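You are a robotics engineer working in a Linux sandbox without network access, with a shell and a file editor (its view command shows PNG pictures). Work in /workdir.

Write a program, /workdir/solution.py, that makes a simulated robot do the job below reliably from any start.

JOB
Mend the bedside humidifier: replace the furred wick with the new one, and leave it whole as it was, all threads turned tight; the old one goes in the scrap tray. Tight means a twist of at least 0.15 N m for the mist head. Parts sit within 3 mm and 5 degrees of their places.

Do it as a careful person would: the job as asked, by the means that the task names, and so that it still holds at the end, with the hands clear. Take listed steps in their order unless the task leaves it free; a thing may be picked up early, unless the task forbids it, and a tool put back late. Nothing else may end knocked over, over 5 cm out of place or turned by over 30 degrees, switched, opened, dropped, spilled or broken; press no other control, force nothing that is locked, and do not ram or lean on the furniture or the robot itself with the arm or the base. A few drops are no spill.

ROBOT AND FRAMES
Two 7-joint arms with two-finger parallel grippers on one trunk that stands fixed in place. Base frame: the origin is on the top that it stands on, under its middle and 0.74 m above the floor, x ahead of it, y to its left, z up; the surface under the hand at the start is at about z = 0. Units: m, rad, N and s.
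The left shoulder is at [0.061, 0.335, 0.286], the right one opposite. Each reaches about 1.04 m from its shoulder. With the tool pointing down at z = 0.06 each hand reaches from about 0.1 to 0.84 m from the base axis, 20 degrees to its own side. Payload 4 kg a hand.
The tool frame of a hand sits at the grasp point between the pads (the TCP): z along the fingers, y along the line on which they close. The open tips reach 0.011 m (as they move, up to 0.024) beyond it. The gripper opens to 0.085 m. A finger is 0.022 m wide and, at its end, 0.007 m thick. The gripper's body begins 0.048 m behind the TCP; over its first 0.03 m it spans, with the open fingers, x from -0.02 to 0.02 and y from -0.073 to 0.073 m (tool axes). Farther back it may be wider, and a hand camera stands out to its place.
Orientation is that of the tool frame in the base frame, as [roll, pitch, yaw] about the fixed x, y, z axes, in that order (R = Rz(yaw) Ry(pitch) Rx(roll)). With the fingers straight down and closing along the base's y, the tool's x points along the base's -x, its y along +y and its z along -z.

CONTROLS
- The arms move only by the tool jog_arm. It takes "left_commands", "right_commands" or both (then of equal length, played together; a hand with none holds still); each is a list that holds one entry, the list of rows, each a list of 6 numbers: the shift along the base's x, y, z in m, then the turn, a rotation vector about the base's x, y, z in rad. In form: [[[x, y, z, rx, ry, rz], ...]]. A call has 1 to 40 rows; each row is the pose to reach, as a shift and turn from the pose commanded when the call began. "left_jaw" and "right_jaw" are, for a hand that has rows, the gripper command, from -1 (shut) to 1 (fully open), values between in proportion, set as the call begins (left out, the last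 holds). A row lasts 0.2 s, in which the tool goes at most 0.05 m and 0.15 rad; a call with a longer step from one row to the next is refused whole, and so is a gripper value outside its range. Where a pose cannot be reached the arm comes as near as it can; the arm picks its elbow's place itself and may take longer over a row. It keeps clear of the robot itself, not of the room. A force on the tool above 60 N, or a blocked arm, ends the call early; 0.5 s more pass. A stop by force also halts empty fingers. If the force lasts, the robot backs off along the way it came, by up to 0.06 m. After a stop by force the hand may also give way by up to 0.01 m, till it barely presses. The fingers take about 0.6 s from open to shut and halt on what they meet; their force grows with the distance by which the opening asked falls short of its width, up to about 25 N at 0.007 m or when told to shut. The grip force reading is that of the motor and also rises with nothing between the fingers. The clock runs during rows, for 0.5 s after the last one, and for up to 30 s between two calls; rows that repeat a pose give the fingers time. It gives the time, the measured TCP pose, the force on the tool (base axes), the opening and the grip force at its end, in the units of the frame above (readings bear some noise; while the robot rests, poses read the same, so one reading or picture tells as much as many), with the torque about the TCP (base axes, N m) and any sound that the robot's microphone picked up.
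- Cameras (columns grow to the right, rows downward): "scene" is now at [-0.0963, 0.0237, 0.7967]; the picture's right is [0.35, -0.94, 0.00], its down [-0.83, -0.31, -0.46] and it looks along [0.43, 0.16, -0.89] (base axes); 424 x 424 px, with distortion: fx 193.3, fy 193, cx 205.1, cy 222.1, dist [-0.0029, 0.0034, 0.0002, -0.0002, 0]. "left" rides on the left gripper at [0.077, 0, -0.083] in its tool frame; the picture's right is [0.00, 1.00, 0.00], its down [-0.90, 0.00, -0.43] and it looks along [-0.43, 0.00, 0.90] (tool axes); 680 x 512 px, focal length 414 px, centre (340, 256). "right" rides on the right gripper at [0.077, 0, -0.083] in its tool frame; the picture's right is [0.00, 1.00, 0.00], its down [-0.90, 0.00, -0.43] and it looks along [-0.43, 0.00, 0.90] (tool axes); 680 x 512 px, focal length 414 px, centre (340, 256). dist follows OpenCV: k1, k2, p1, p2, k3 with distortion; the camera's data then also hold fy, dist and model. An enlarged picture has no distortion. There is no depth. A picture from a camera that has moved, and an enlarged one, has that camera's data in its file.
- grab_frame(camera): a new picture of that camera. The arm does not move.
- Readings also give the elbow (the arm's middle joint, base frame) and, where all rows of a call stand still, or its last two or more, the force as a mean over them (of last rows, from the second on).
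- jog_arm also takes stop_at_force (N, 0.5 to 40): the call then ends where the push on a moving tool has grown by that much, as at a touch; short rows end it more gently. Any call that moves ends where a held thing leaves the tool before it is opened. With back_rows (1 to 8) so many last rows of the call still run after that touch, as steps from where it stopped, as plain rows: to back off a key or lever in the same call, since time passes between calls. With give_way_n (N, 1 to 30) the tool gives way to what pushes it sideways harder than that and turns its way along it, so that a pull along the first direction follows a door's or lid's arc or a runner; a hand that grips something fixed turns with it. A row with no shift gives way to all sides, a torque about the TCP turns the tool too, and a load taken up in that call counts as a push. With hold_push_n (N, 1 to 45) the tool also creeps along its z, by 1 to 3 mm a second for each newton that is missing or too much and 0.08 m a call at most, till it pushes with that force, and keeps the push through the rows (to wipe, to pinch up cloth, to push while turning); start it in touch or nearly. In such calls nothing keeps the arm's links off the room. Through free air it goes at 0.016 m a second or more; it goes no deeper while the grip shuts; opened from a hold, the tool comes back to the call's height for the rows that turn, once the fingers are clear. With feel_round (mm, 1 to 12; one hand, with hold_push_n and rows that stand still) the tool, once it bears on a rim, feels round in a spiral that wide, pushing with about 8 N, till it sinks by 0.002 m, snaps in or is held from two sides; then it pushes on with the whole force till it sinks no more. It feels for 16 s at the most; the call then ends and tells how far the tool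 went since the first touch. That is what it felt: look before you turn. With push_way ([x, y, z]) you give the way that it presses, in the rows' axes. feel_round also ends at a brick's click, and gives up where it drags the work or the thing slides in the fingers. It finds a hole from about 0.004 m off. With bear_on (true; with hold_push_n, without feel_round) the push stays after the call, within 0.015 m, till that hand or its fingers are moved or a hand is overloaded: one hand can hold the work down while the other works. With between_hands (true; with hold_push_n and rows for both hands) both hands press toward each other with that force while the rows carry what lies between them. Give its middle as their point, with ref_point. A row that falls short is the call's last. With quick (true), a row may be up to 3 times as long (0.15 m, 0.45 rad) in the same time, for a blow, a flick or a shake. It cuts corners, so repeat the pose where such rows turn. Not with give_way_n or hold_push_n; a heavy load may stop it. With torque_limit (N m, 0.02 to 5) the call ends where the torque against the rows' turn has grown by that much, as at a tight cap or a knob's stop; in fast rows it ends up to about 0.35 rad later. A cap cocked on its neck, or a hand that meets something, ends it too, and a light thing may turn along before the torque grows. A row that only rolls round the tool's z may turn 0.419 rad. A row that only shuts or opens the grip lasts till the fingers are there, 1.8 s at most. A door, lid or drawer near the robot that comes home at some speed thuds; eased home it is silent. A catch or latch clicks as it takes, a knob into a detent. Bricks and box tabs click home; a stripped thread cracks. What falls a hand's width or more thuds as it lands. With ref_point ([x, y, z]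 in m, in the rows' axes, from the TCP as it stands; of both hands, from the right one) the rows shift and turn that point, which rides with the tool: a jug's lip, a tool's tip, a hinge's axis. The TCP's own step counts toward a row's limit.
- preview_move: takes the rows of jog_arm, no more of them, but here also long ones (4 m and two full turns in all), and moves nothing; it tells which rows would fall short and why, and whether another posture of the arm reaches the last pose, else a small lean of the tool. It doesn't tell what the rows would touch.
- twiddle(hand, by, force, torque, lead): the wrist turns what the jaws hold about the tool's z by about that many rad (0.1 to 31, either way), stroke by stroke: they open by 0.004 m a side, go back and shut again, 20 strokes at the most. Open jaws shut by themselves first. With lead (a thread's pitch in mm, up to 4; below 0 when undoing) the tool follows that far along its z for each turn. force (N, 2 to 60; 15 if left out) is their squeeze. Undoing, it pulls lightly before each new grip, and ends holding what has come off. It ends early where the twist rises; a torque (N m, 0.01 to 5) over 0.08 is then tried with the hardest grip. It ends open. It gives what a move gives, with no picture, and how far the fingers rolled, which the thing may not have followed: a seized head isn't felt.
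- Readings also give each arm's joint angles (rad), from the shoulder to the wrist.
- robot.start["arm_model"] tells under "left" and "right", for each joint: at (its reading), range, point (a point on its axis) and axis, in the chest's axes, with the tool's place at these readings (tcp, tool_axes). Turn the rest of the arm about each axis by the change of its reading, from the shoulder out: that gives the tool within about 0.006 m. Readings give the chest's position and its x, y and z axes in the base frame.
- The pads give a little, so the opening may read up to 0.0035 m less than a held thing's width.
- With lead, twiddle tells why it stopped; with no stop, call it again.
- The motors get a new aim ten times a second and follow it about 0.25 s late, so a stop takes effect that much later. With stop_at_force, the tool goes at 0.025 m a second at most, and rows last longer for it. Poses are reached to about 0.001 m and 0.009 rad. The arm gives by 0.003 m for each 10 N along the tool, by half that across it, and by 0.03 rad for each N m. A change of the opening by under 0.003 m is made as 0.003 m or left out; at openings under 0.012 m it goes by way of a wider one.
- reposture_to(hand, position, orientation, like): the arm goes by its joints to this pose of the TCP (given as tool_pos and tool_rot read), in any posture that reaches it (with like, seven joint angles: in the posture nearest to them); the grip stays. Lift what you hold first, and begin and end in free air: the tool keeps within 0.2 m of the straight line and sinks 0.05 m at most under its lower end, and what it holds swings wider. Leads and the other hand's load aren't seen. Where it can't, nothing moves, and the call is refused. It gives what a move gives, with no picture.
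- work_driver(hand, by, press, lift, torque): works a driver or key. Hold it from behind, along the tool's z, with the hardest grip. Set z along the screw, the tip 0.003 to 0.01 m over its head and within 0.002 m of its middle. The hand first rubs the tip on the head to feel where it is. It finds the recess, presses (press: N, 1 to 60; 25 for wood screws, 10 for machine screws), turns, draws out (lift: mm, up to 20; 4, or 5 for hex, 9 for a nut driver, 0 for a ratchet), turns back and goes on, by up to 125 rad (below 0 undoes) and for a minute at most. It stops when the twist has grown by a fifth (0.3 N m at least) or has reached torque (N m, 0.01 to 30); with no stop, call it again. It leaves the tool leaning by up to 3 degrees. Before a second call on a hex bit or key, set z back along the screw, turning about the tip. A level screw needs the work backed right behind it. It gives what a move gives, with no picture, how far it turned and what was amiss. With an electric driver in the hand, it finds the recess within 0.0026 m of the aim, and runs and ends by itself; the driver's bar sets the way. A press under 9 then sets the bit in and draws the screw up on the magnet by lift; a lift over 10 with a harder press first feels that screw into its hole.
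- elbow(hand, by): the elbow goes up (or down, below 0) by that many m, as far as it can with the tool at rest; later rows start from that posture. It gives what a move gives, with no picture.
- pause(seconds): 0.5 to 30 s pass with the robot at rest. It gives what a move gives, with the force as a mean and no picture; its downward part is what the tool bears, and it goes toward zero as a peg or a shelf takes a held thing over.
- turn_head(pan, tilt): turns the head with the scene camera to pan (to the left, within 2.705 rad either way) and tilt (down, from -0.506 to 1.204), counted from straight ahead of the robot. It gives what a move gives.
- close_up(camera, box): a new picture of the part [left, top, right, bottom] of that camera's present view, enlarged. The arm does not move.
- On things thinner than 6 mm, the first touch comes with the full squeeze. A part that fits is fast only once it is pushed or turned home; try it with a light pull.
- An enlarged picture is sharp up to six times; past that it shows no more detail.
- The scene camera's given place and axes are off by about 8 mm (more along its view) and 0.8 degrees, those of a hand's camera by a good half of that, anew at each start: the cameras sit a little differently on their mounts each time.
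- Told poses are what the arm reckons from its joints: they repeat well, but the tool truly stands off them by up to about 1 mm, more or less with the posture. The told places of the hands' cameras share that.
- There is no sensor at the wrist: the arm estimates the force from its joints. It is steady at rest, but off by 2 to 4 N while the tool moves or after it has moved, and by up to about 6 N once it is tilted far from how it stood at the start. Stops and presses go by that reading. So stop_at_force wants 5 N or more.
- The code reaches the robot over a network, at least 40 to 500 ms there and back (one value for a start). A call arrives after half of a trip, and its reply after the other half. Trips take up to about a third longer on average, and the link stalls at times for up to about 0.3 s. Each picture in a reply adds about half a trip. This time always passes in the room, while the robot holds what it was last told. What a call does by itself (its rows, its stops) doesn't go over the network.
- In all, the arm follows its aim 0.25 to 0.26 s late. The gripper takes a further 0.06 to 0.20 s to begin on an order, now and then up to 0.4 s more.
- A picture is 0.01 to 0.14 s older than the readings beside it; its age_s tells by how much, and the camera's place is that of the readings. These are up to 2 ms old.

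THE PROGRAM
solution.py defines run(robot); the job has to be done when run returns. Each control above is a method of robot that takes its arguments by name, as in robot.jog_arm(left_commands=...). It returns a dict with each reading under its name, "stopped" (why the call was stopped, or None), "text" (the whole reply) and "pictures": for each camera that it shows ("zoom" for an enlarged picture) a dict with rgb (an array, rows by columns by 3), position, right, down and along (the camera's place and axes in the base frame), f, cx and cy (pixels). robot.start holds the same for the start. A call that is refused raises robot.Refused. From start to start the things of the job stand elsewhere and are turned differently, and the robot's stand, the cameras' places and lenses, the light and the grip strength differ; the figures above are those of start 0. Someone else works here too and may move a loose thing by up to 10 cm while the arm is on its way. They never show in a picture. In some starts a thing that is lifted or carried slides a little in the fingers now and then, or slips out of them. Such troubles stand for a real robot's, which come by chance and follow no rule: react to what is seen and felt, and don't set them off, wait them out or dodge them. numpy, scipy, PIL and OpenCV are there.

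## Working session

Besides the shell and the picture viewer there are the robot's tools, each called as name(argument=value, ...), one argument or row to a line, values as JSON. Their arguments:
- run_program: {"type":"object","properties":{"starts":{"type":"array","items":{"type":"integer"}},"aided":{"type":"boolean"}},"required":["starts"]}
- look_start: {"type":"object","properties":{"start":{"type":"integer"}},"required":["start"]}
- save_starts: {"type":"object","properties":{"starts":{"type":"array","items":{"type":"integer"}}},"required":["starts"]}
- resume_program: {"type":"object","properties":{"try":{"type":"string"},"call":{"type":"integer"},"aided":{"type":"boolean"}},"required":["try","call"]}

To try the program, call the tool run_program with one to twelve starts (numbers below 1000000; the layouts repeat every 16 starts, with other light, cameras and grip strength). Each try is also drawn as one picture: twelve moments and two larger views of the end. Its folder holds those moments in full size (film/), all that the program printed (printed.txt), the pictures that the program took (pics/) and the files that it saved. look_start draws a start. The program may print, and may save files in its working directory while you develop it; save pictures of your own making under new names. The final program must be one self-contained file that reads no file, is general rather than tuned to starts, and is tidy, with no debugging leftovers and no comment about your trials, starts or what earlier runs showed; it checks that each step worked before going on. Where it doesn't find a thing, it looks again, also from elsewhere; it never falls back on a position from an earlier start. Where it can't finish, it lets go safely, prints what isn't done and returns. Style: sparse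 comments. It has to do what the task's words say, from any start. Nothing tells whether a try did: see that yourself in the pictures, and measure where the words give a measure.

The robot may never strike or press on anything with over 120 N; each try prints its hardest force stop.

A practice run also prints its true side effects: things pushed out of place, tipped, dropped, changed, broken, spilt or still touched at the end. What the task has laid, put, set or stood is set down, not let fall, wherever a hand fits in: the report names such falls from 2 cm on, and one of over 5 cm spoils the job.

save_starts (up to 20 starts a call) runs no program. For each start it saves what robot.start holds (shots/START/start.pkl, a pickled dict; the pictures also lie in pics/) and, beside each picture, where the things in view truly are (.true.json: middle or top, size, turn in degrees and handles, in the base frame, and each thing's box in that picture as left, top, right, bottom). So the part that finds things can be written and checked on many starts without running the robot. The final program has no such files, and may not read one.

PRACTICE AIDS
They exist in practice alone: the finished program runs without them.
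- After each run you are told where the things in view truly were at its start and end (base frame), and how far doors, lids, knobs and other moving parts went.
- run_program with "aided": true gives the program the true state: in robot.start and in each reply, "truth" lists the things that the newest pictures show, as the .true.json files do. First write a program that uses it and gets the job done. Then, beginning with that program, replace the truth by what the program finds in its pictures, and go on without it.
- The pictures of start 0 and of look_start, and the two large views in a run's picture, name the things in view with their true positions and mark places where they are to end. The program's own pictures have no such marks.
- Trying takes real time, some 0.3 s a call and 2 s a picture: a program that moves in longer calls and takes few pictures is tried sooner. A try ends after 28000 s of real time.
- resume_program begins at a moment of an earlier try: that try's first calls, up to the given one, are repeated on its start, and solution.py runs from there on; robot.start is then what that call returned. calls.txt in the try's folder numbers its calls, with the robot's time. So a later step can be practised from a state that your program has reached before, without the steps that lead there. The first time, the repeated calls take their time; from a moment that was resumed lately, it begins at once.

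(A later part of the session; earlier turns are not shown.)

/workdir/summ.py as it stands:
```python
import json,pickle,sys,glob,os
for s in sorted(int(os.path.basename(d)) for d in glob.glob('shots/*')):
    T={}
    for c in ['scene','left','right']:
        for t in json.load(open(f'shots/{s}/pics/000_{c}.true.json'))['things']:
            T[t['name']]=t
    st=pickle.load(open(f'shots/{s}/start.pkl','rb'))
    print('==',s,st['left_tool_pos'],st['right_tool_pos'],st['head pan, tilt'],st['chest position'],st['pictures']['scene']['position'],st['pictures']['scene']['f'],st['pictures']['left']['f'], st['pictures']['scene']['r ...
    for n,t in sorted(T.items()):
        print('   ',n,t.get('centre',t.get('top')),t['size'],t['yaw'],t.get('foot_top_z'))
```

View /workdir/pics/scenes.png

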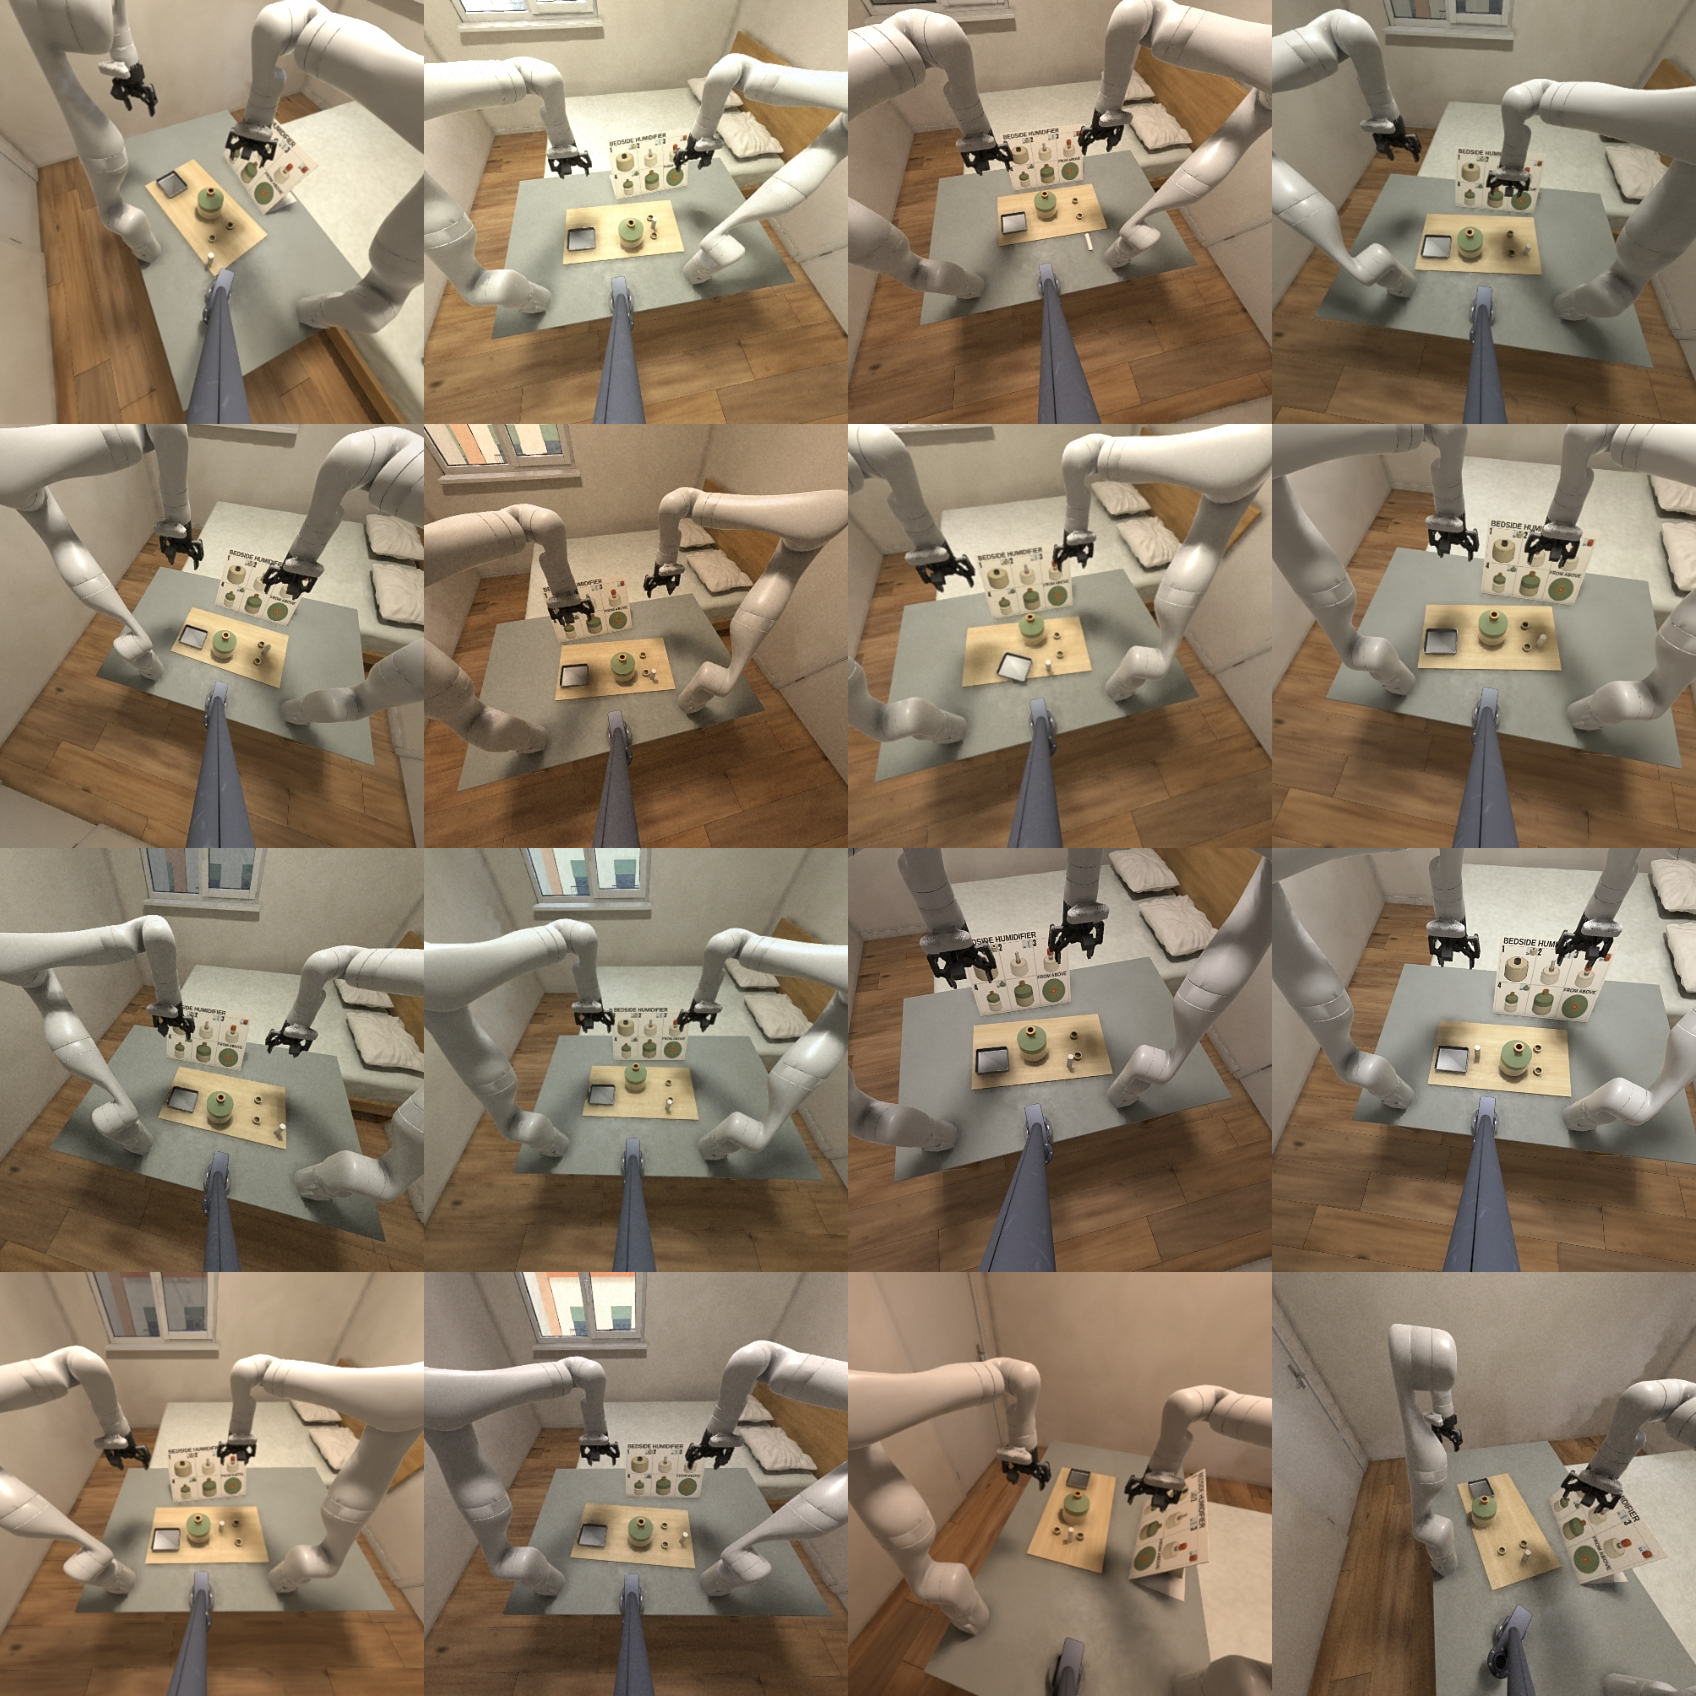

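View /workdir/pics/rights.png

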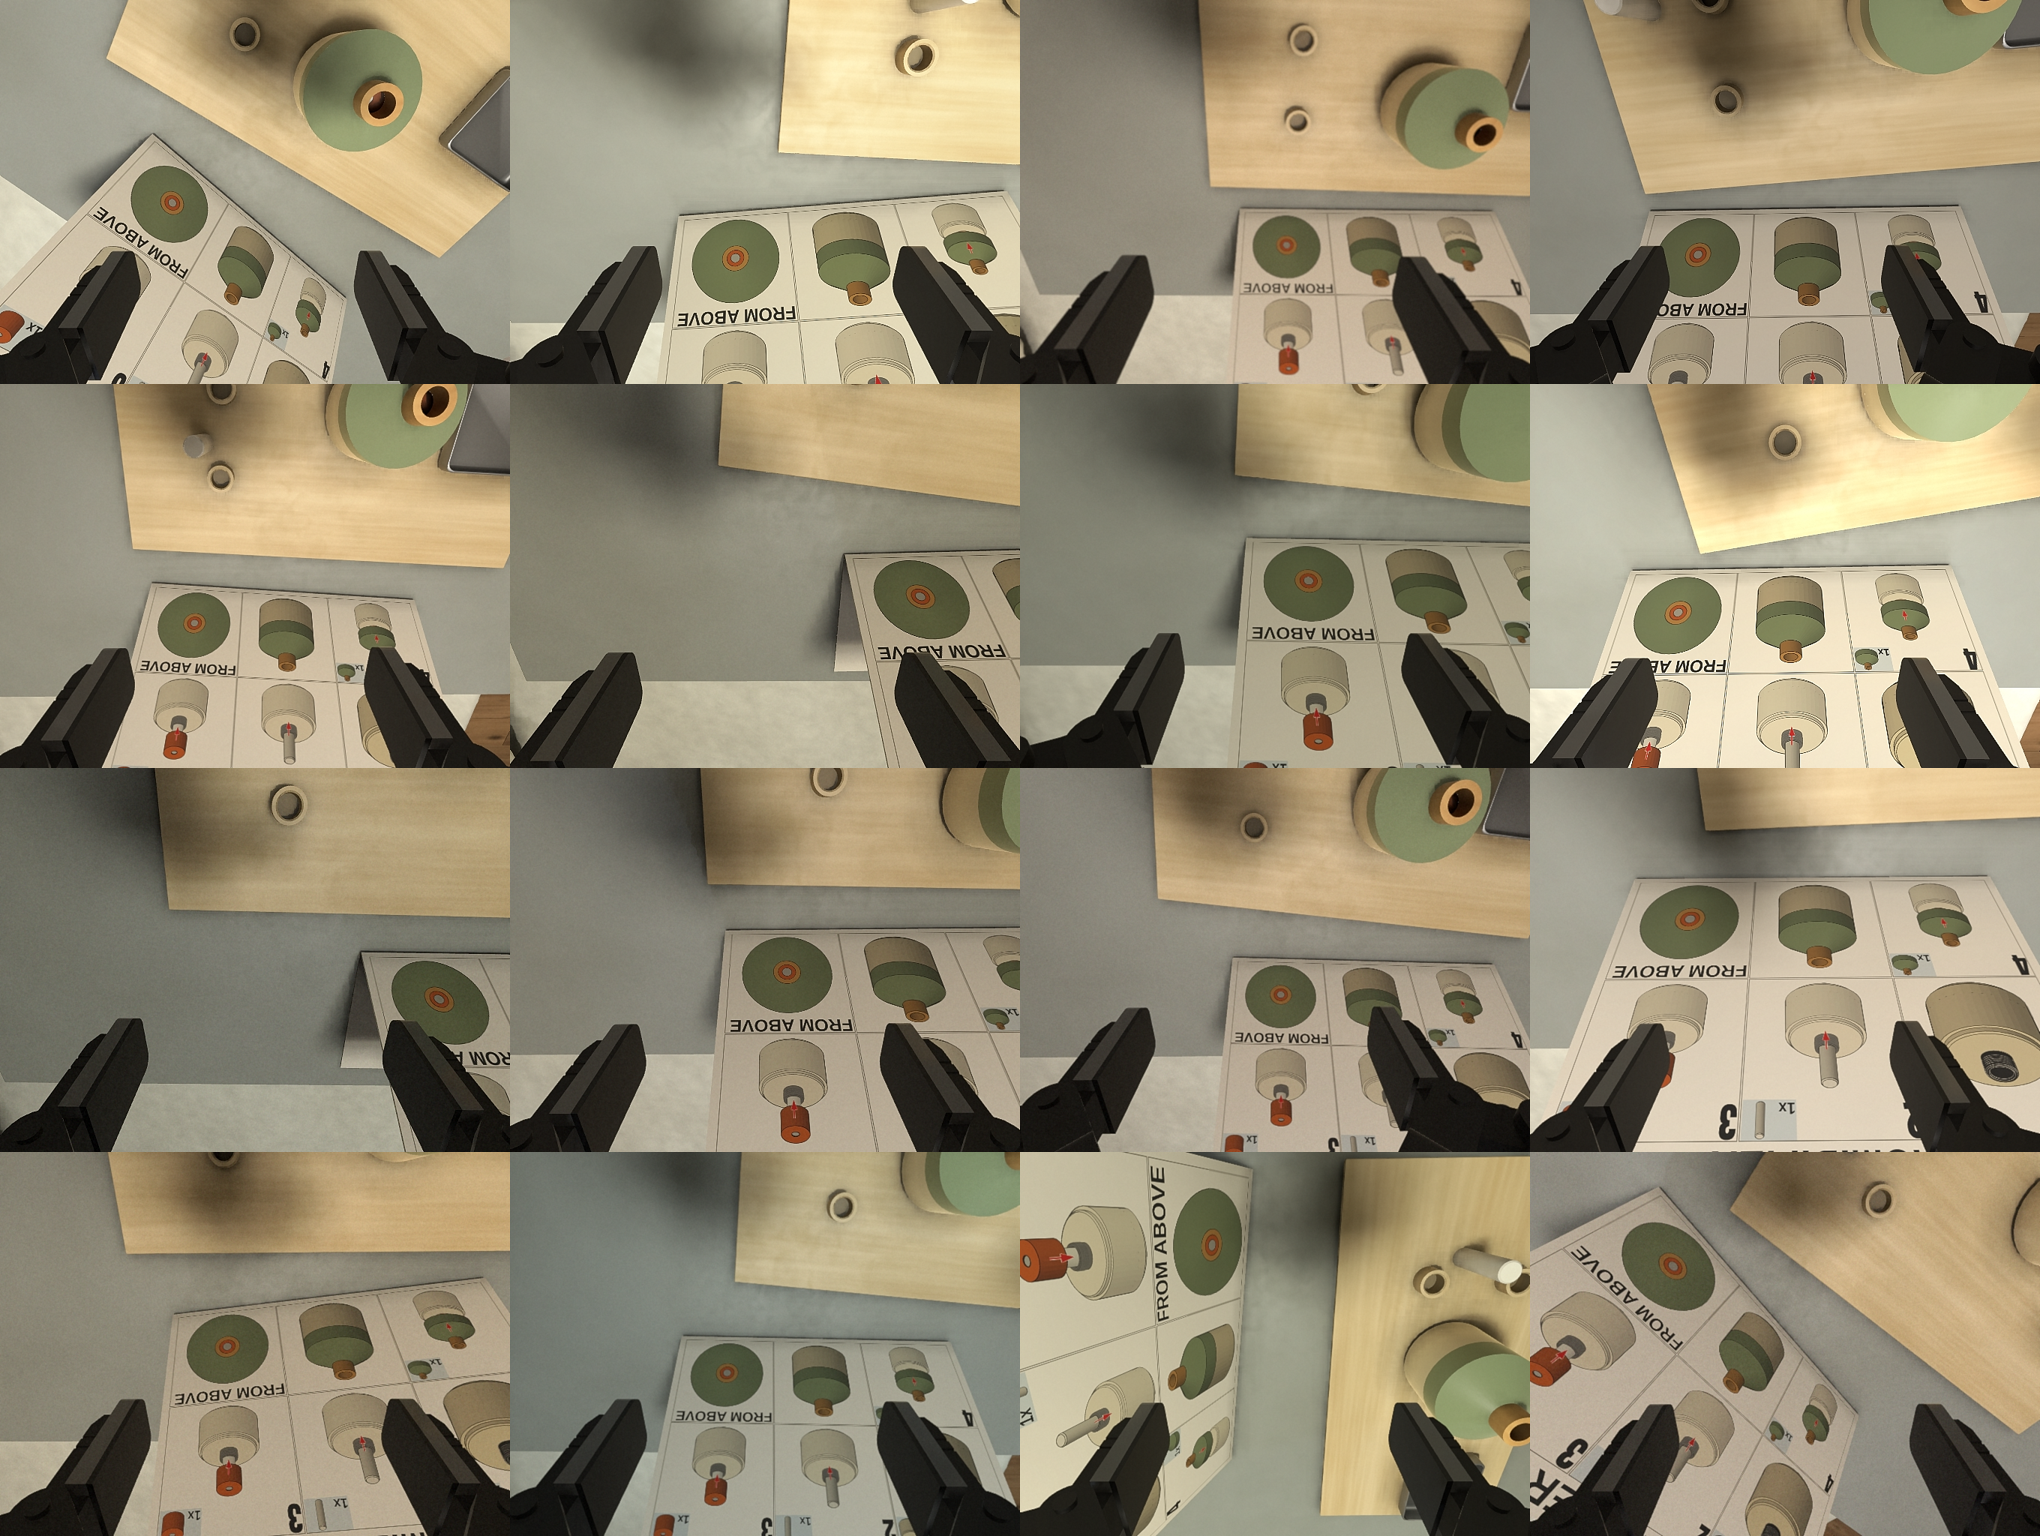

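```bash
cd /workdir; cat > solution.py <<'E'
import numpy as np
from PIL import Image
def run(robot):
    print(robot.start.keys())
    print(robot.start.get('truth'))
    r=robot.close_up(camera='scene', box=[170,120,280,230])
    print(r['text'])
    print({k:(v if k!='rgb' else v.shape) for k,v in r['pictures']['zoom'].items()})
    r=robot.close_up(camera='scene', box=[130,210,290,310])
    print({k:(v if k!='rgb' else v.shape) for k,v in r['pictures']['zoom'].items()})
    # look at the leaflet with the right hand
    rows=[[ -0.0*i/10, 0.09*i/10, 0.0, 0, -0.6*i/10, 0] for i in range(1,11)]
    r=robot.jog_arm(right_commands=[[[ -0.15*i/10, 0.09*i/10, -0.05*i/10, 0, -0.6*i/10, 0] for i in range(1,11)]])
    print(r['text'], r['pictures'].keys())
    r=robot.grab_frame(camera='right')
    print(r['text'], r['pictures'].keys())
E
```

```text
(no output)
```

run_program(
  starts=[12],
  aided=true,
)

```text
start 12: the program ran to its end; ended at 3 s after 4 calls; force stops 0; side effects: none; picture: runs/002_start12/film.png
truly, at the start (base frame, m): humidifier body middle [0.277, 0.015, 0.056], turned -137.0 degrees; new wick middle [0.286, -0.094, 0.053], turned -15.0 degrees; humidifier hood middle [0.277, 0.015, 0.119], turned -137.0 degrees; scrap tray inside top [0.239, 0.172, 0.014], turned -90.0 degrees; humidifier leaflet middle [0.585, -0.033, 0.133], turned -83.0 degrees; humidifier parts board middle [0.281, -0.023, 0.016], turned -90.0 degrees; scrap tray middle [0.239, 0.172, 0.023], turned -90.0 degrees
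truly, at the end (base frame, m): humidifier body middle [0.277, 0.015, 0.056], turned -137.0 degrees; new wick middle [0.286, -0.094, 0.053], turned -15.0 degrees; humidifier hood middle [0.277, 0.015, 0.119], turned -137.0 degrees; mist head middle [0.277, 0.015, 0.105], turned -137.0 degrees; scrap tray inside top [0.239, 0.172, 0.014], turned -90.0 degrees; humidifier parts board middle [0.281, -0.023, 0.016], turned -90.0 degrees; scrap tray middle [0.239, 0.172, 0.023], turned -90.0 degrees; humidifier leaflet middle [0.585, -0.033, 0.133], turned -83.0 degrees
es', 'right_elbow', 'chest position', 'chest axes', 'head pan, tilt', 'truth', 'pictures', 'arm_model'])
[{'name': 'humidifier body', 'centre': [0.277, 0.015, 0.056], 'size': [0.112, 0.112, 0.092], 'yaw': -137.0, 'tilt': 0, 'foot_top_z': [0.01, 0.102]}, {'name': 'new wick', 'centre': [0.286, -0.094, 0.053], 'size': [0.022, 0.022, 0.086], 'yaw': -15.0, 'tilt': 0, 'foot_top_z': [0.01, 0.096]}, {'name': 'humidifier hood', 'centre': [0.277, 0.015, 0.119], 'size': [0.112, 0.112, 0.082], 'yaw': -137.0, 'tilt': 0, 'foot_top_z': [0.078, 0.16]}, {'name': 'scrap tray inside', 'top': [0.239, 0.172, 0.014], 'size': [0.124, 0.104], 'yaw': -90.0}, {'name': 'humidifier leaflet', 'centre': [0.585, -0.033, 0.133], 'size': [0.42, 0.193, 0.265], 'yaw': -83.0, 'tilt': 0, 'foot_top_z': [0.0, 0.265]}, {'name': 'humidifier parts board', 'centre': [0.281, -0.023, 0.016], 'size': [0.56, 0.3, 0.032], 'yaw': -90.0, 'tilt': 0, 'foot_top_z': [0.0, 0.032]}, {'name': 'scrap tray', 'centre': [0.239, 0.172, 0.023], 'size': [0.13, 0.11, 0.025], 'yaw': -90.0, 'tilt': 0, 'foot_top_z': [0.01, 0.035]}]
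3.84 times; it has an f, cx and cy of its own
{'position': array([-0.0789, -0.0011,  0.8105]), 'right': array([-0.0141, -0.9999,  0.    ]), 'down': array([-0.7923,  0.0111, -0.61  ]), 'along': array([ 0.61  , -0.0086, -0.7924]), 'f': 654.0, 'cx': 135.5, 'cy': 393.4, 'age_s': 0.045, 'rgb': (424, 424, 3)}
{'position': array([-0.0789, -0.0011,  0.8105]), 'right': array([-0.0141, -0.9999,  0.    ]), 'down': array([-0.7923,  0.0111, -0.61  ]), 'along': array([ 0.61  , -0.0086, -0.7924]), 'f': 451.0, 'cx': 198.9, 'cy': 111.4, 'age_s': 0.048, 'rgb': (424, 424, 3)}
time: 3.0
left_tool_pos: [0.3856, 0.251, 0.3623]
left_tool_rot: [3.14, 0.002, 3.141]
left_wrist_force: [-0.2, -0.1, 0.0]
left_wrist_torque: [0.03, -0.04, 0.0]
left_width: 0.0852
left_finger_force: 0.1
left_joint angles: [2.168, -0.506, 1.339, 1.655, 0.494, 1.609, 2.302]
left_elbow: [0.18, 0.489, 0.657]
right_tool_pos: [0.2887, -0.0452, 0.2828]
right_tool_rot: [-3.14, 0.601, -3.14]
right_wrist_force: [1.8, 1.1, 0.8]
right_wrist_torque: [-0.09, 0.07, -0.12]
right_width: 0.0852
right_finger_force: 0.1
right_joint angles: [0.531, 0.129, -0.929, 2.053, 0.812, 1.093, 1.272]
right_elbow: [0.1059, -0.3119, 0.7041]
right joints allow a turn about the tool's z of: [4.363, -2.269]
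chest position: [0.0001, 0.0, 0.2858]
chest axes: [[1.0, 0.0, 0.0], [0.0, 1.0, 0.0], [0.0, 0.0, 1.0]]
head pan, tilt: [-0.014, 0.915] dict_keys([])
taken dict_keys(['right'])
```

save_starts(
  starts=[16,17,18,19,20,21,22,23,24,25,26,27,28,29,30,31,34,50,66,82],
)

```text
shots/16: start.pkl, pics/000_scene.true.json, pics/000_right.true.json, pics/000_left.true.json
shots/17: start.pkl, pics/000_scene.true.json, pics/000_right.true.json, pics/000_left.true.json
shots/18: start.pkl, pics/000_scene.true.json, pics/000_right.true.json, pics/000_left.true.json
shots/19: start.pkl, pics/000_scene.true.json, pics/000_right.true.json, pics/000_left.true.json
shots/20: start.pkl, pics/000_scene.true.json, pics/000_right.true.json, pics/000_left.true.json
shots/21: start.pkl, pics/000_scene.true.json, pics/000_right.true.json, pics/000_left.true.json
shots/22: start.pkl, pics/000_scene.true.json, pics/000_right.true.json, pics/000_left.true.json
shots/23: start.pkl, pics/000_scene.true.json, pics/000_right.true.json, pics/000_left.true.json
shots/24: start.pkl, pics/000_scene.true.json, pics/000_right.true.json, pics/000_left.true.json
shots/25: start.pkl, pics/000_scene.true.json, pics/000_right.true.json, pics/000_left.true.json
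shots/26: start.pkl, pics/000_scene.true.json, pics/000_right.true.json, pics/000_left.true.json
shots/27: start.pkl, pics/000_scene.true.json, pics/000_right.true.json, pics/000_left.true.json
shots/28: start.pkl, pics/000_scene.true.json, pics/000_right.true.json, pics/000_left.true.json
shots/29: start.pkl, pics/000_scene.true.json, pics/000_right.true.json, pics/000_left.true.json
shots/30: start.pkl, pics/000_scene.true.json, pics/000_right.true.json, pics/000_left.true.json
shots/31: start.pkl, pics/000_scene.true.json, pics/000_right.true.json, pics/000_left.true.json
shots/34: start.pkl, pics/000_scene.true.json, pics/000_right.true.json, pics/000_left.true.json
shots/50: start.pkl, pics/000_scene.true.json, pics/000_right.true.json, pics/000_left.true.json
shots/66: start.pkl, pics/000_scene.true.json, pics/000_right.true.json, pics/000_left.true.json
shots/82: start.pkl, pics/000_scene.true.json, pics/000_right.true.json, pics/000_left.true.json
```

```bash
cd /workdir; python3 summ.py | grep -E "==|new wick|body|scrap tray \[" | awk '/==/{printf "\n%s ",$2; next}{printf "%s | ",$0}' | sed 's/\[0.112, 0.112, 0.092\]//; s/\[0.022, 0.022, 0.086\]//; s/\[0.13, 0.11, 0.025\]//; s/  */ /g' | sort -n | awk '{print $1%16, $0}' | sort -n -s -k1,1; ls runs/002_start12 runs/002_start12/pics; cat runs/002_start12/calls.txt
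```

```text
0 
0 0 humidifier body [0.338, 0.161, 0.056] -131.0 [0.01, 0.102] | new wick [0.106, 0.075, 0.053] -115.0 [0.01, 0.096] | scrap tray [0.399, 0.382, 0.023] -122.0 [0.01, 0.035] | 
0 16 humidifier body [0.338, 0.161, 0.056] -131.0 [0.01, 0.102] | new wick [0.106, 0.075, 0.053] -115.0 [0.01, 0.096] | scrap tray [0.399, 0.382, 0.023] -122.0 [0.01, 0.035] | 
1 1 humidifier body [0.27, -0.085, 0.056] -90.0 [0.01, 0.102] | new wick [0.307, -0.203, 0.053] -109.0 [0.01, 0.096] | scrap tray [0.296, 0.147, 0.023] -93.0 [0.01, 0.035] | 
1 17 humidifier body [0.27, -0.085, 0.056] -90.0 [0.01, 0.102] | new wick [0.307, -0.203, 0.053] -109.0 [0.01, 0.096] | scrap tray [0.296, 0.147, 0.023] -93.0 [0.01, 0.035] | 
2 2 humidifier body [0.385, -0.057, 0.056] -70.0 [0.01, 0.102] | new wick [0.159, -0.233, 0.011] 88.0 [-0.001, 0.023] | scrap tray [0.334, 0.12, 0.023] -91.0 [0.01, 0.035] | 
2 18 humidifier body [0.385, -0.058, 0.056] -70.0 [0.01, 0.102] | new wick [0.159, -0.233, 0.011] 88.0 [-0.001, 0.023] | scrap tray [0.334, 0.12, 0.023] -91.0 [0.01, 0.035] | 
2 34 humidifier body [0.385, -0.058, 0.056] -70.0 [0.01, 0.102] | new wick [0.159, -0.233, 0.011] 88.0 [-0.001, 0.023] | scrap tray [0.334, 0.12, 0.023] -91.0 [0.01, 0.035] | 
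2 50 humidifier body [0.385, -0.058, 0.056] -70.0 [0.01, 0.102] | new wick [0.159, -0.233, 0.011] 88.0 [-0.001, 0.023] | scrap tray [0.334, 0.12, 0.023] -91.0 [0.01, 0.035] | 
2 66 humidifier body [0.385, -0.057, 0.056] -70.0 [0.01, 0.102] | new wick [0.159, -0.233, 0.011] 88.0 [-0.001, 0.023] | scrap tray [0.334, 0.12, 0.023] -91.0 [0.01, 0.035] | 
2 82 humidifier body [0.385, -0.058, 0.056] -70.0 [0.01, 0.102] | new wick [0.159, -0.233, 0.011] 88.0 [-0.001, 0.023] | scrap tray [0.334, 0.12, 0.023] -91.0 [0.01, 0.035] | 
3 3 humidifier body [0.264, 0.084, 0.056] -133.0 [0.01, 0.102] | new wick [0.265, -0.169, 0.053] -66.0 [0.01, 0.096] | scrap tray [0.244, 0.24, 0.023] -85.0 [0.01, 0.035] | 
3 19 humidifier body [0.264, 0.084, 0.056] -133.0 [0.01, 0.102] | new wick [0.265, -0.169, 0.053] -66.0 [0.01, 0.096] | scrap tray [0.244, 0.24, 0.023] -85.0 [0.01, 0.035] | 
4 4 humidifier body [0.265, 0.038, 0.056] -105.0 [0.01, 0.102] | new wick [0.301, -0.167, 0.053] -101.0 [0.01, 0.096] | scrap tray [0.283, 0.202, 0.023] -93.0 [0.01, 0.035] | 
4 20 humidifier body [0.265, 0.038, 0.056] -105.0 [0.01, 0.102] | new wick [0.301, -0.167, 0.053] -101.0 [0.01, 0.096] | scrap tray [0.283, 0.202, 0.023] -93.0 [0.01, 0.035] | 
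5 5 humidifier body [0.271, -0.075, 0.056] -115.0 [0.01, 0.102] | new wick [0.206, -0.204, 0.053] 43.0 [0.01, 0.096] | scrap tray [0.299, 0.159, 0.023] -97.0 [0.01, 0.035] | 
5 21 humidifier body [0.271, -0.075, 0.056] -115.0 [0.01, 0.102] | new wick [0.206, -0.204, 0.053] 43.0 [0.01, 0.096] | scrap tray [0.299, 0.159, 0.023] -97.0 [0.01, 0.035] | 
6 6 humidifier body [0.398, -0.04, 0.056] -86.0 [0.01, 0.102] | new wick [0.209, -0.073, 0.053] 70.0 [0.01, 0.096] | scrap tray [0.251, 0.069, 0.023] 61.0 [0.01, 0.035] | 
6 22 humidifier body [0.398, -0.04, 0.056] -86.0 [0.01, 0.102] | new wick [0.209, -0.073, 0.053] 70.0 [0.01, 0.096] | scrap tray [0.251, 0.069, 0.023] 61.0 [0.01, 0.035] | 
7 7 humidifier body [0.324, 0.031, 0.056] -97.0 [0.01, 0.102] | new wick [0.302, -0.162, 0.053] -7.0 [0.01, 0.096] | scrap tray [0.245, 0.227, 0.023] -80.0 [0.01, 0.035] | 
7 23 humidifier body [0.324, 0.031, 0.056] -97.0 [0.01, 0.102] | new wick [0.302, -0.162, 0.053] -7.0 [0.01, 0.096] | scrap tray [0.245, 0.227, 0.023] -80.0 [0.01, 0.035] | 
8 8 humidifier body [0.258, 0.04, 0.056] -74.0 [0.01, 0.102] | new wick [0.221, -0.216, 0.053] 100.0 [0.01, 0.096] | scrap tray [0.281, 0.216, 0.023] -91.0 [0.01, 0.035] | 
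8 24 humidifier body [0.258, 0.04, 0.056] -74.0 [0.01, 0.102] | new wick [0.221, -0.216, 0.053] 100.0 [0.01, 0.096] | scrap tray [0.281, 0.216, 0.023] -91.0 [0.01, 0.035] | 
9 9 humidifier body [0.386, -0.011, 0.056] -46.0 [0.01, 0.102] | new wick [0.235, -0.166, 0.053] 150.0 [0.01, 0.096] | scrap tray [0.302, 0.159, 0.023] -91.0 [0.01, 0.035] | 
9 25 humidifier body [0.386, -0.011, 0.056] -46.0 [0.01, 0.102] | new wick [0.235, -0.166, 0.053] 150.0 [0.01, 0.096] | scrap tray [0.302, 0.159, 0.023] -91.0 [0.01, 0.035] | 
10 10 humidifier body [0.326, -0.048, 0.056] -142.0 [0.01, 0.102] | new wick [0.222, -0.173, 0.053] 104.0 [0.01, 0.096] | scrap tray [0.311, 0.124, 0.023] -97.0 [0.01, 0.035] | 
10 26 humidifier body [0.326, -0.048, 0.056] -142.0 [0.01, 0.102] | new wick [0.222, -0.173, 0.053] 104.0 [0.01, 0.096] | scrap tray [0.311, 0.124, 0.023] -97.0 [0.01, 0.035] | 
11 11 humidifier body [0.246, -0.086, 0.056] -63.0 [0.01, 0.102] | new wick [0.261, 0.06, 0.053] -172.0 [0.01, 0.096] | scrap tray [0.233, 0.16, 0.023] -88.0 [0.01, 0.035] | 
11 27 humidifier body [0.246, -0.086, 0.056] -63.0 [0.01, 0.102] | new wick [0.261, 0.06, 0.053] -172.0 [0.01, 0.096] | scrap tray [0.233, 0.16, 0.023] -88.0 [0.01, 0.035] | 
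12 12 humidifier body [0.277, 0.015, 0.056] -137.0 [0.01, 0.102] | new wick [0.286, -0.094, 0.053] -15.0 [0.01, 0.096] | scrap tray [0.239, 0.172, 0.023] -90.0 [0.01, 0.035] | 
12 28 humidifier body [0.277, 0.015, 0.056] -137.0 [0.01, 0.102] | new wick [0.286, -0.094, 0.053] -15.0 [0.01, 0.096] | scrap tray [0.239, 0.172, 0.023] -90.0 [0.01, 0.035] | 
13 13 humidifier body [0.266, -0.04, 0.056] -102.0 [0.01, 0.102] | new wick [0.236, -0.237, 0.053] 21.0 [0.01, 0.096] | scrap tray [0.266, 0.186, 0.023] -95.0 [0.01, 0.035] | 
13 29 humidifier body [0.266, -0.041, 0.056] -102.0 [0.01, 0.102] | new wick [0.236, -0.237, 0.053] 21.0 [0.01, 0.096] | scrap tray [0.266, 0.186, 0.023] -95.0 [0.01, 0.035] | 
14 14 humidifier body [0.565, 0.108, 0.056] -142.0 [0.01, 0.102] | new wick [0.43, 0.099, 0.053] 1.0 [0.01, 0.096] | 
14 30 humidifier body [0.565, 0.108, 0.056] -142.0 [0.01, 0.102] | new wick [0.43, 0.099, 0.053] 1.0 [0.01, 0.096] | 
15 15 humidifier body [0.327, 0.325, 0.056] -109.0 [0.01, 0.102] | new wick [0.251, 0.076, 0.053] 8.0 [0.01, 0.096] | scrap tray [0.455, 0.431, 0.023] -127.0 [0.01, 0.035] | 
15 31 humidifier body [0.327, 0.325, 0.056] -109.0 [0.01, 0.102] | new wick [0.251, 0.076, 0.053] 8.0 [0.01, 0.096] | scrap tray [0.455, 0.431, 0.023] -127.0 [0.01, 0.035] | 
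runs/002_start12:
calls.txt
film
film.png
pics
printed.txt
solution.py

runs/002_start12/pics:
000_left.json
000_left.png
000_right.json
000_right.png
000_scene.json
000_scene.png
001_zoom.json
001_zoom.png
002_zoom.json
002_zoom.png
004_right.json
004_right.png
1 0.1 s close_up
2 0.3 s close_up
3 3.0 s jog_arm
4 3.1 s grab_frame
```

View /workdir/runs/002_start12/pics/001_zoom.png

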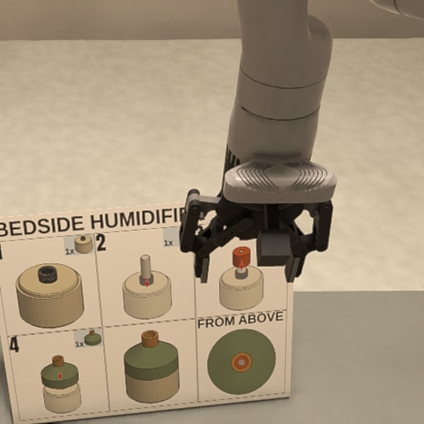

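View /workdir/runs/002_start12/pics/002_zoom.png

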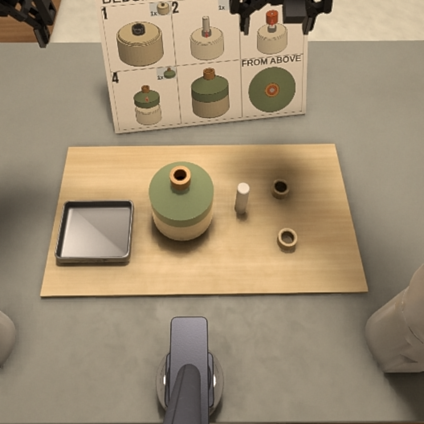

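View /workdir/runs/002_start12/pics/004_right.png

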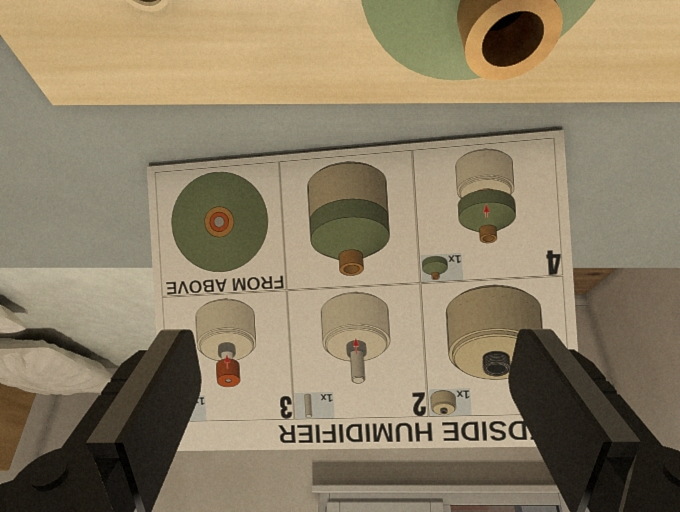

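View /workdir/runs/002_start12/film.png

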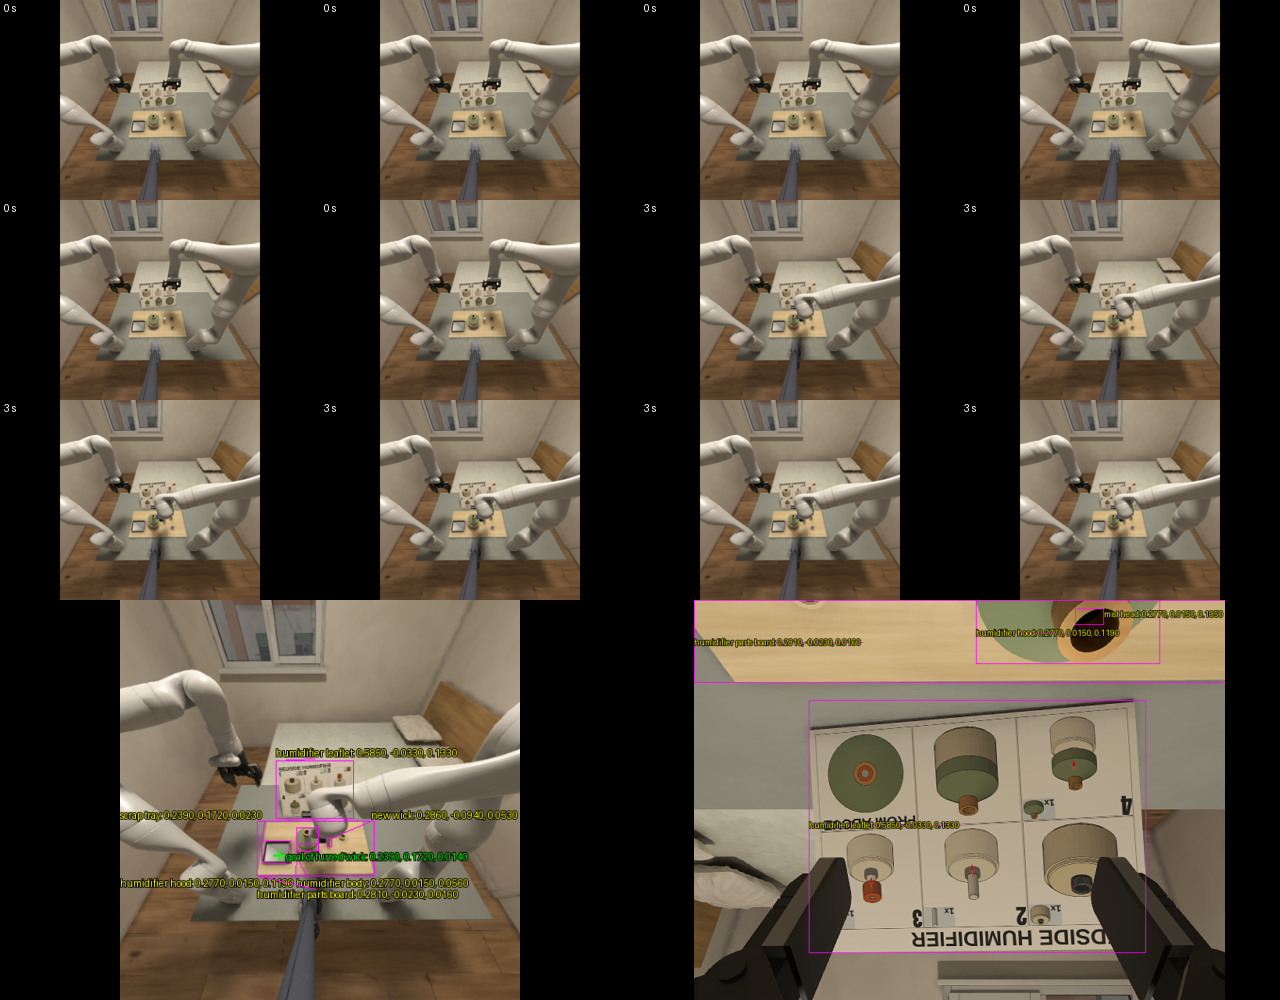

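```bash
cd /workdir; mkdir -p dev; cat > dev/lib0.py <<'E'
import numpy as np, cv2, pickle
from scipy.spatial.transform import Rotation as Rot
np.set_printoptions(precision=4, suppress=True, linewidth=150)
def down(yaw=0.0, pitch=0.0):
    return Rot.from_euler('z',yaw)*Rot.from_euler('y',-pitch)*Rot.from_matrix(np.diag([-1.,1,-1]))
class Bot:
    def __init__(s, robot):
        s.r=robot; s.last=robot.start; s.truth={}
        s.note(robot.start)
    def note(s,r):
        if 'left_tool_pos' in r: s.last=r
        for t in r.get('truth') or []: s.truth[t['name']]=t
        return r
    def pos(s,h): return np.array(s.last[h+'_tool_pos'])
    def rot(s,h): return Rot.from_euler('xyz',s.last[h+'_tool_rot'])
    def show(s,h,tag=''):
        r=s.last
        extra=[l for l in r['text'].split('\n') if not l.startswith(('left_','right_','chest','head','time'))]
        print(f"{tag} t={r['time']} {h} p={r[h+'_tool_pos']} r={r[h+'_tool_rot']} F={r[h+'_wrist_force']} T={r[h+'_wrist_torque']} w={r[h+'_width']} g={r[h+'_finger_force']} stop={r['stopped']} {extra}")
    def rows(s,h,rows,jaw=None,tag='',**k):
        a={h+'_commands':[[list(map(float,x)) for x in rows]]}
        if jaw is not None: a[h+'_jaw']=float(jaw)
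        r=s.note(s.r.jog_arm(**a,**k)); s.show(h,tag); return r
    def rel(s,h,d=(0,0,0),rv=(0,0,0),step=0.03,astep=0.12,hold=0,**k):
        d=np.array(d,float); rv=np.array(rv,float)
        n=int(max(1,np.ceil(np.linalg.norm(d)/step),np.ceil(np.linalg.norm(rv)/astep)))
        rows=[np.r_[d,rv]*i/n for i in range(1,n+1)]+[np.r_[d,rv]]*hold
        return s.rows(h,rows,**k)
    def go(s,h,p,R=None,**k):
        rv=(R*s.rot(h).inv()).as_rotvec() if R is not None else np.zeros(3)
        return s.rel(h,np.array(p)-s.pos(h),rv,**k)
    def grip(s,h,w,n=4,**k):
        return s.rows(h,[np.zeros(6)]*n,jaw=np.clip(w/0.085*2-1,-1,1),**k)
    def pic(s,c):
        return s.note(s.r.grab_frame(camera=c))['pictures'][c]
    def zoom(s,c,box):
        return s.note(s.r.close_up(camera=c,box=[int(b) for b in box]))['pictures']['zoom']
    def tr(s,*names):
        for n,t in s.truth.items():
            if not names or any(m in n for m in names): print('   truth',n,t.get('centre',t.get('top')),t['size'],t['yaw'],t.get('tilt'),t.get('foot_top_z'))
def proj(pic,P):
    d=np.asarray(P,float)-pic['position']
    z=d@pic['along']
    return np.stack([pic['cx']+pic['f']*(d@pic['right'])/z, pic['cy']+pic.get('fy',pic['f'])*(d@pic['down'])/z],-1)
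E
cat > dev/e1.py <<'E'
def run(robot):
    b=Bot(robot)
    c=np.array(b.truth['humidifier body']['centre'])
    b.go('right',[0.30,-0.03,0.30],down(0,0.7))
    b.pic('right')
    b.zoom('right',[140,130,380,310])
    b.zoom('right',[330,130,570,310])
    b.go('right',[c[0],c[1],0.24],down(0))
    b.pic('right')
    # left hand looks from the side
    b.go('left',[c[0],c[1]+0.20,0.20],down(-np.pi/2,0.9))
    b.pic('left')
    b.go('right',[c[0],c[1],0.152],down(0),step=0.02)
    b.pic('right'); b.pic('left')
    b.grip('right',0)
    b.pic('left')
    for i in range(6):
        b.rel('right',[0,0,0.004],step=0.002,hold=2)
    b.pic('left'); b.tr()
E
cat dev/lib0.py dev/e1.py > solution.py
```

```text
(no output)
```

run_program(
  starts=[12],
  aided=true,
)

```text
start 12: the program ran to its end; ended at 22 s after 20 calls; force stops 0; side effects: hm hood is still touched; picture: runs/004_start12/film.png
truly, at the start (base frame, m): humidifier body middle [0.277, 0.015, 0.056], turned -137.0 degrees; new wick middle [0.286, -0.094, 0.053], turned -15.0 degrees; humidifier hood middle [0.277, 0.015, 0.119], turned -137.0 degrees; scrap tray inside top [0.239, 0.172, 0.014], turned -90.0 degrees; humidifier leaflet middle [0.585, -0.033, 0.133], turned -83.0 degrees; humidifier parts board middle [0.281, -0.023, 0.016], turned -90.0 degrees; scrap tray middle [0.239, 0.172, 0.023], turned -90.0 degrees
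truly, at the end (base frame, m): humidifier body middle [0.277, 0.015, 0.056], turned -137.0 degrees; new wick middle [0.286, -0.094, 0.053], turned -15.0 degrees; humidifier hood middle [0.276, 0.015, 0.134], turned -136.0 degrees; scrap tray inside top [0.239, 0.172, 0.014], turned -90.0 degrees; humidifier parts board middle [0.281, -0.023, 0.016], turned -90.0 degrees; scrap tray middle [0.239, 0.172, 0.023], turned -90.0 degrees; humidifier leaflet middle [0.585, -0.033, 0.133], turned -83.0 degrees
151, 0.1997] r=[3.138, 0.902, 1.569] F=[-3.3, -0.9, 2.6] T=[0.53, -0.34, 0.46] w=0.0852 g=0.1 stop=None ["left joints allow a turn about the tool's z of: [0.175, -6.283]"]
 t=10.1 right p=[0.277, 0.0147, 0.1507] r=[-3.138, -0.005, 3.138] F=[0.8, -0.4, 0.9] T=[-0.04, 0.17, -0.08] w=0.0852 g=0.1 stop=None ["right joints allow a turn about the tool's z of: [6.109, -2.094]"]
 t=12.3 right p=[0.2774, 0.0155, 0.158] r=[-3.141, -0.002, 3.134] F=[-2.2, -2.4, 13.8] T=[-0.24, -0.08, -0.12] w=0.0372 g=19.7 stop=None ["right joints allow a turn about the tool's z of: [6.109, -2.094]"]
 t=14.5 right p=[0.2776, 0.0154, 0.1601] r=[3.142, 0.005, 3.137] F=[1.0, -0.3, 8.9] T=[-0.33, -0.03, -0.13] w=0.0328 g=21.1 stop=None ["right joints allow a turn about the tool's z of: [6.109, -2.094]"]
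 t=15.9 right p=[0.2769, 0.015, 0.1603] r=[-3.14, 0.002, 3.136] F=[0.0, 0.2, 0.8] T=[-0.19, -0.12, -0.16] w=0.0328 g=20.9 stop=None ["right joints allow a turn about the tool's z of: [6.109, -2.094]"]
 t=17.3 right p=[0.2765, 0.0145, 0.1631] r=[-3.136, 0.002, 3.137] F=[0.9, 0.7, -2.1] T=[-0.27, 0.07, -0.1] w=0.0328 g=21.0 stop=None ["right joints allow a turn about the tool's z of: [6.109, -2.094]"]
 t=18.7 right p=[0.2766, 0.0148, 0.1674] r=[-3.138, 0.002, 3.137] F=[1.0, 0.7, -2.2] T=[-0.25, 0.0, -0.08] w=0.0328 g=20.7 stop=None ["right joints allow a turn about the tool's z of: [6.109, -2.094]"]
 t=20.1 right p=[0.2764, 0.0148, 0.1712] r=[-3.136, 0.002, 3.137] F=[1.0, 0.6, -1.2] T=[-0.16, 0.02, 0.0] w=0.0328 g=20.6 stop=None ["right joints allow a turn about the tool's z of: [6.109, -2.094]"]
 t=21.6 right p=[0.2765, 0.0149, 0.175] r=[-3.136, 0.002, 3.137] F=[0.9, 1.2, -0.6] T=[-0.21, 0.04, -0.06] w=0.0328 g=20.7 stop=None ["right joints allow a turn about the tool's z of: [6.109, -2.094]"]
   truth humidifier body [0.277, 0.015, 0.056] [0.112, 0.112, 0.092] -137.0 0 [0.01, 0.102]
   truth new wick [0.286, -0.094, 0.053] [0.022, 0.022, 0.086] -15.0 0 [0.01, 0.096]
   truth humidifier hood [0.276, 0.015, 0.134] [0.112, 0.112, 0.082] -136.0 0 [0.092, 0.175]
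   truth scrap tray inside [0.239, 0.172, 0.014] [0.124, 0.104] -90.0 None None
   truth humidifier leaflet [0.585, -0.033, 0.133] [0.42, 0.193, 0.265] -83.0 0 [0.0, 0.265]
   truth humidifier parts board [0.281, -0.023, 0.016] [0.56, 0.3, 0.032] -90.0 0 [0.0, 0.032]
   truth scrap tray [0.239, 0.172, 0.023] [0.13, 0.11, 0.025] -90.0 0 [0.01, 0.035]
   truth mist head [0.277, 0.015, 0.105] [0.044, 0.044, 0.034] -137.0 0 [0.088, 0.122]
```

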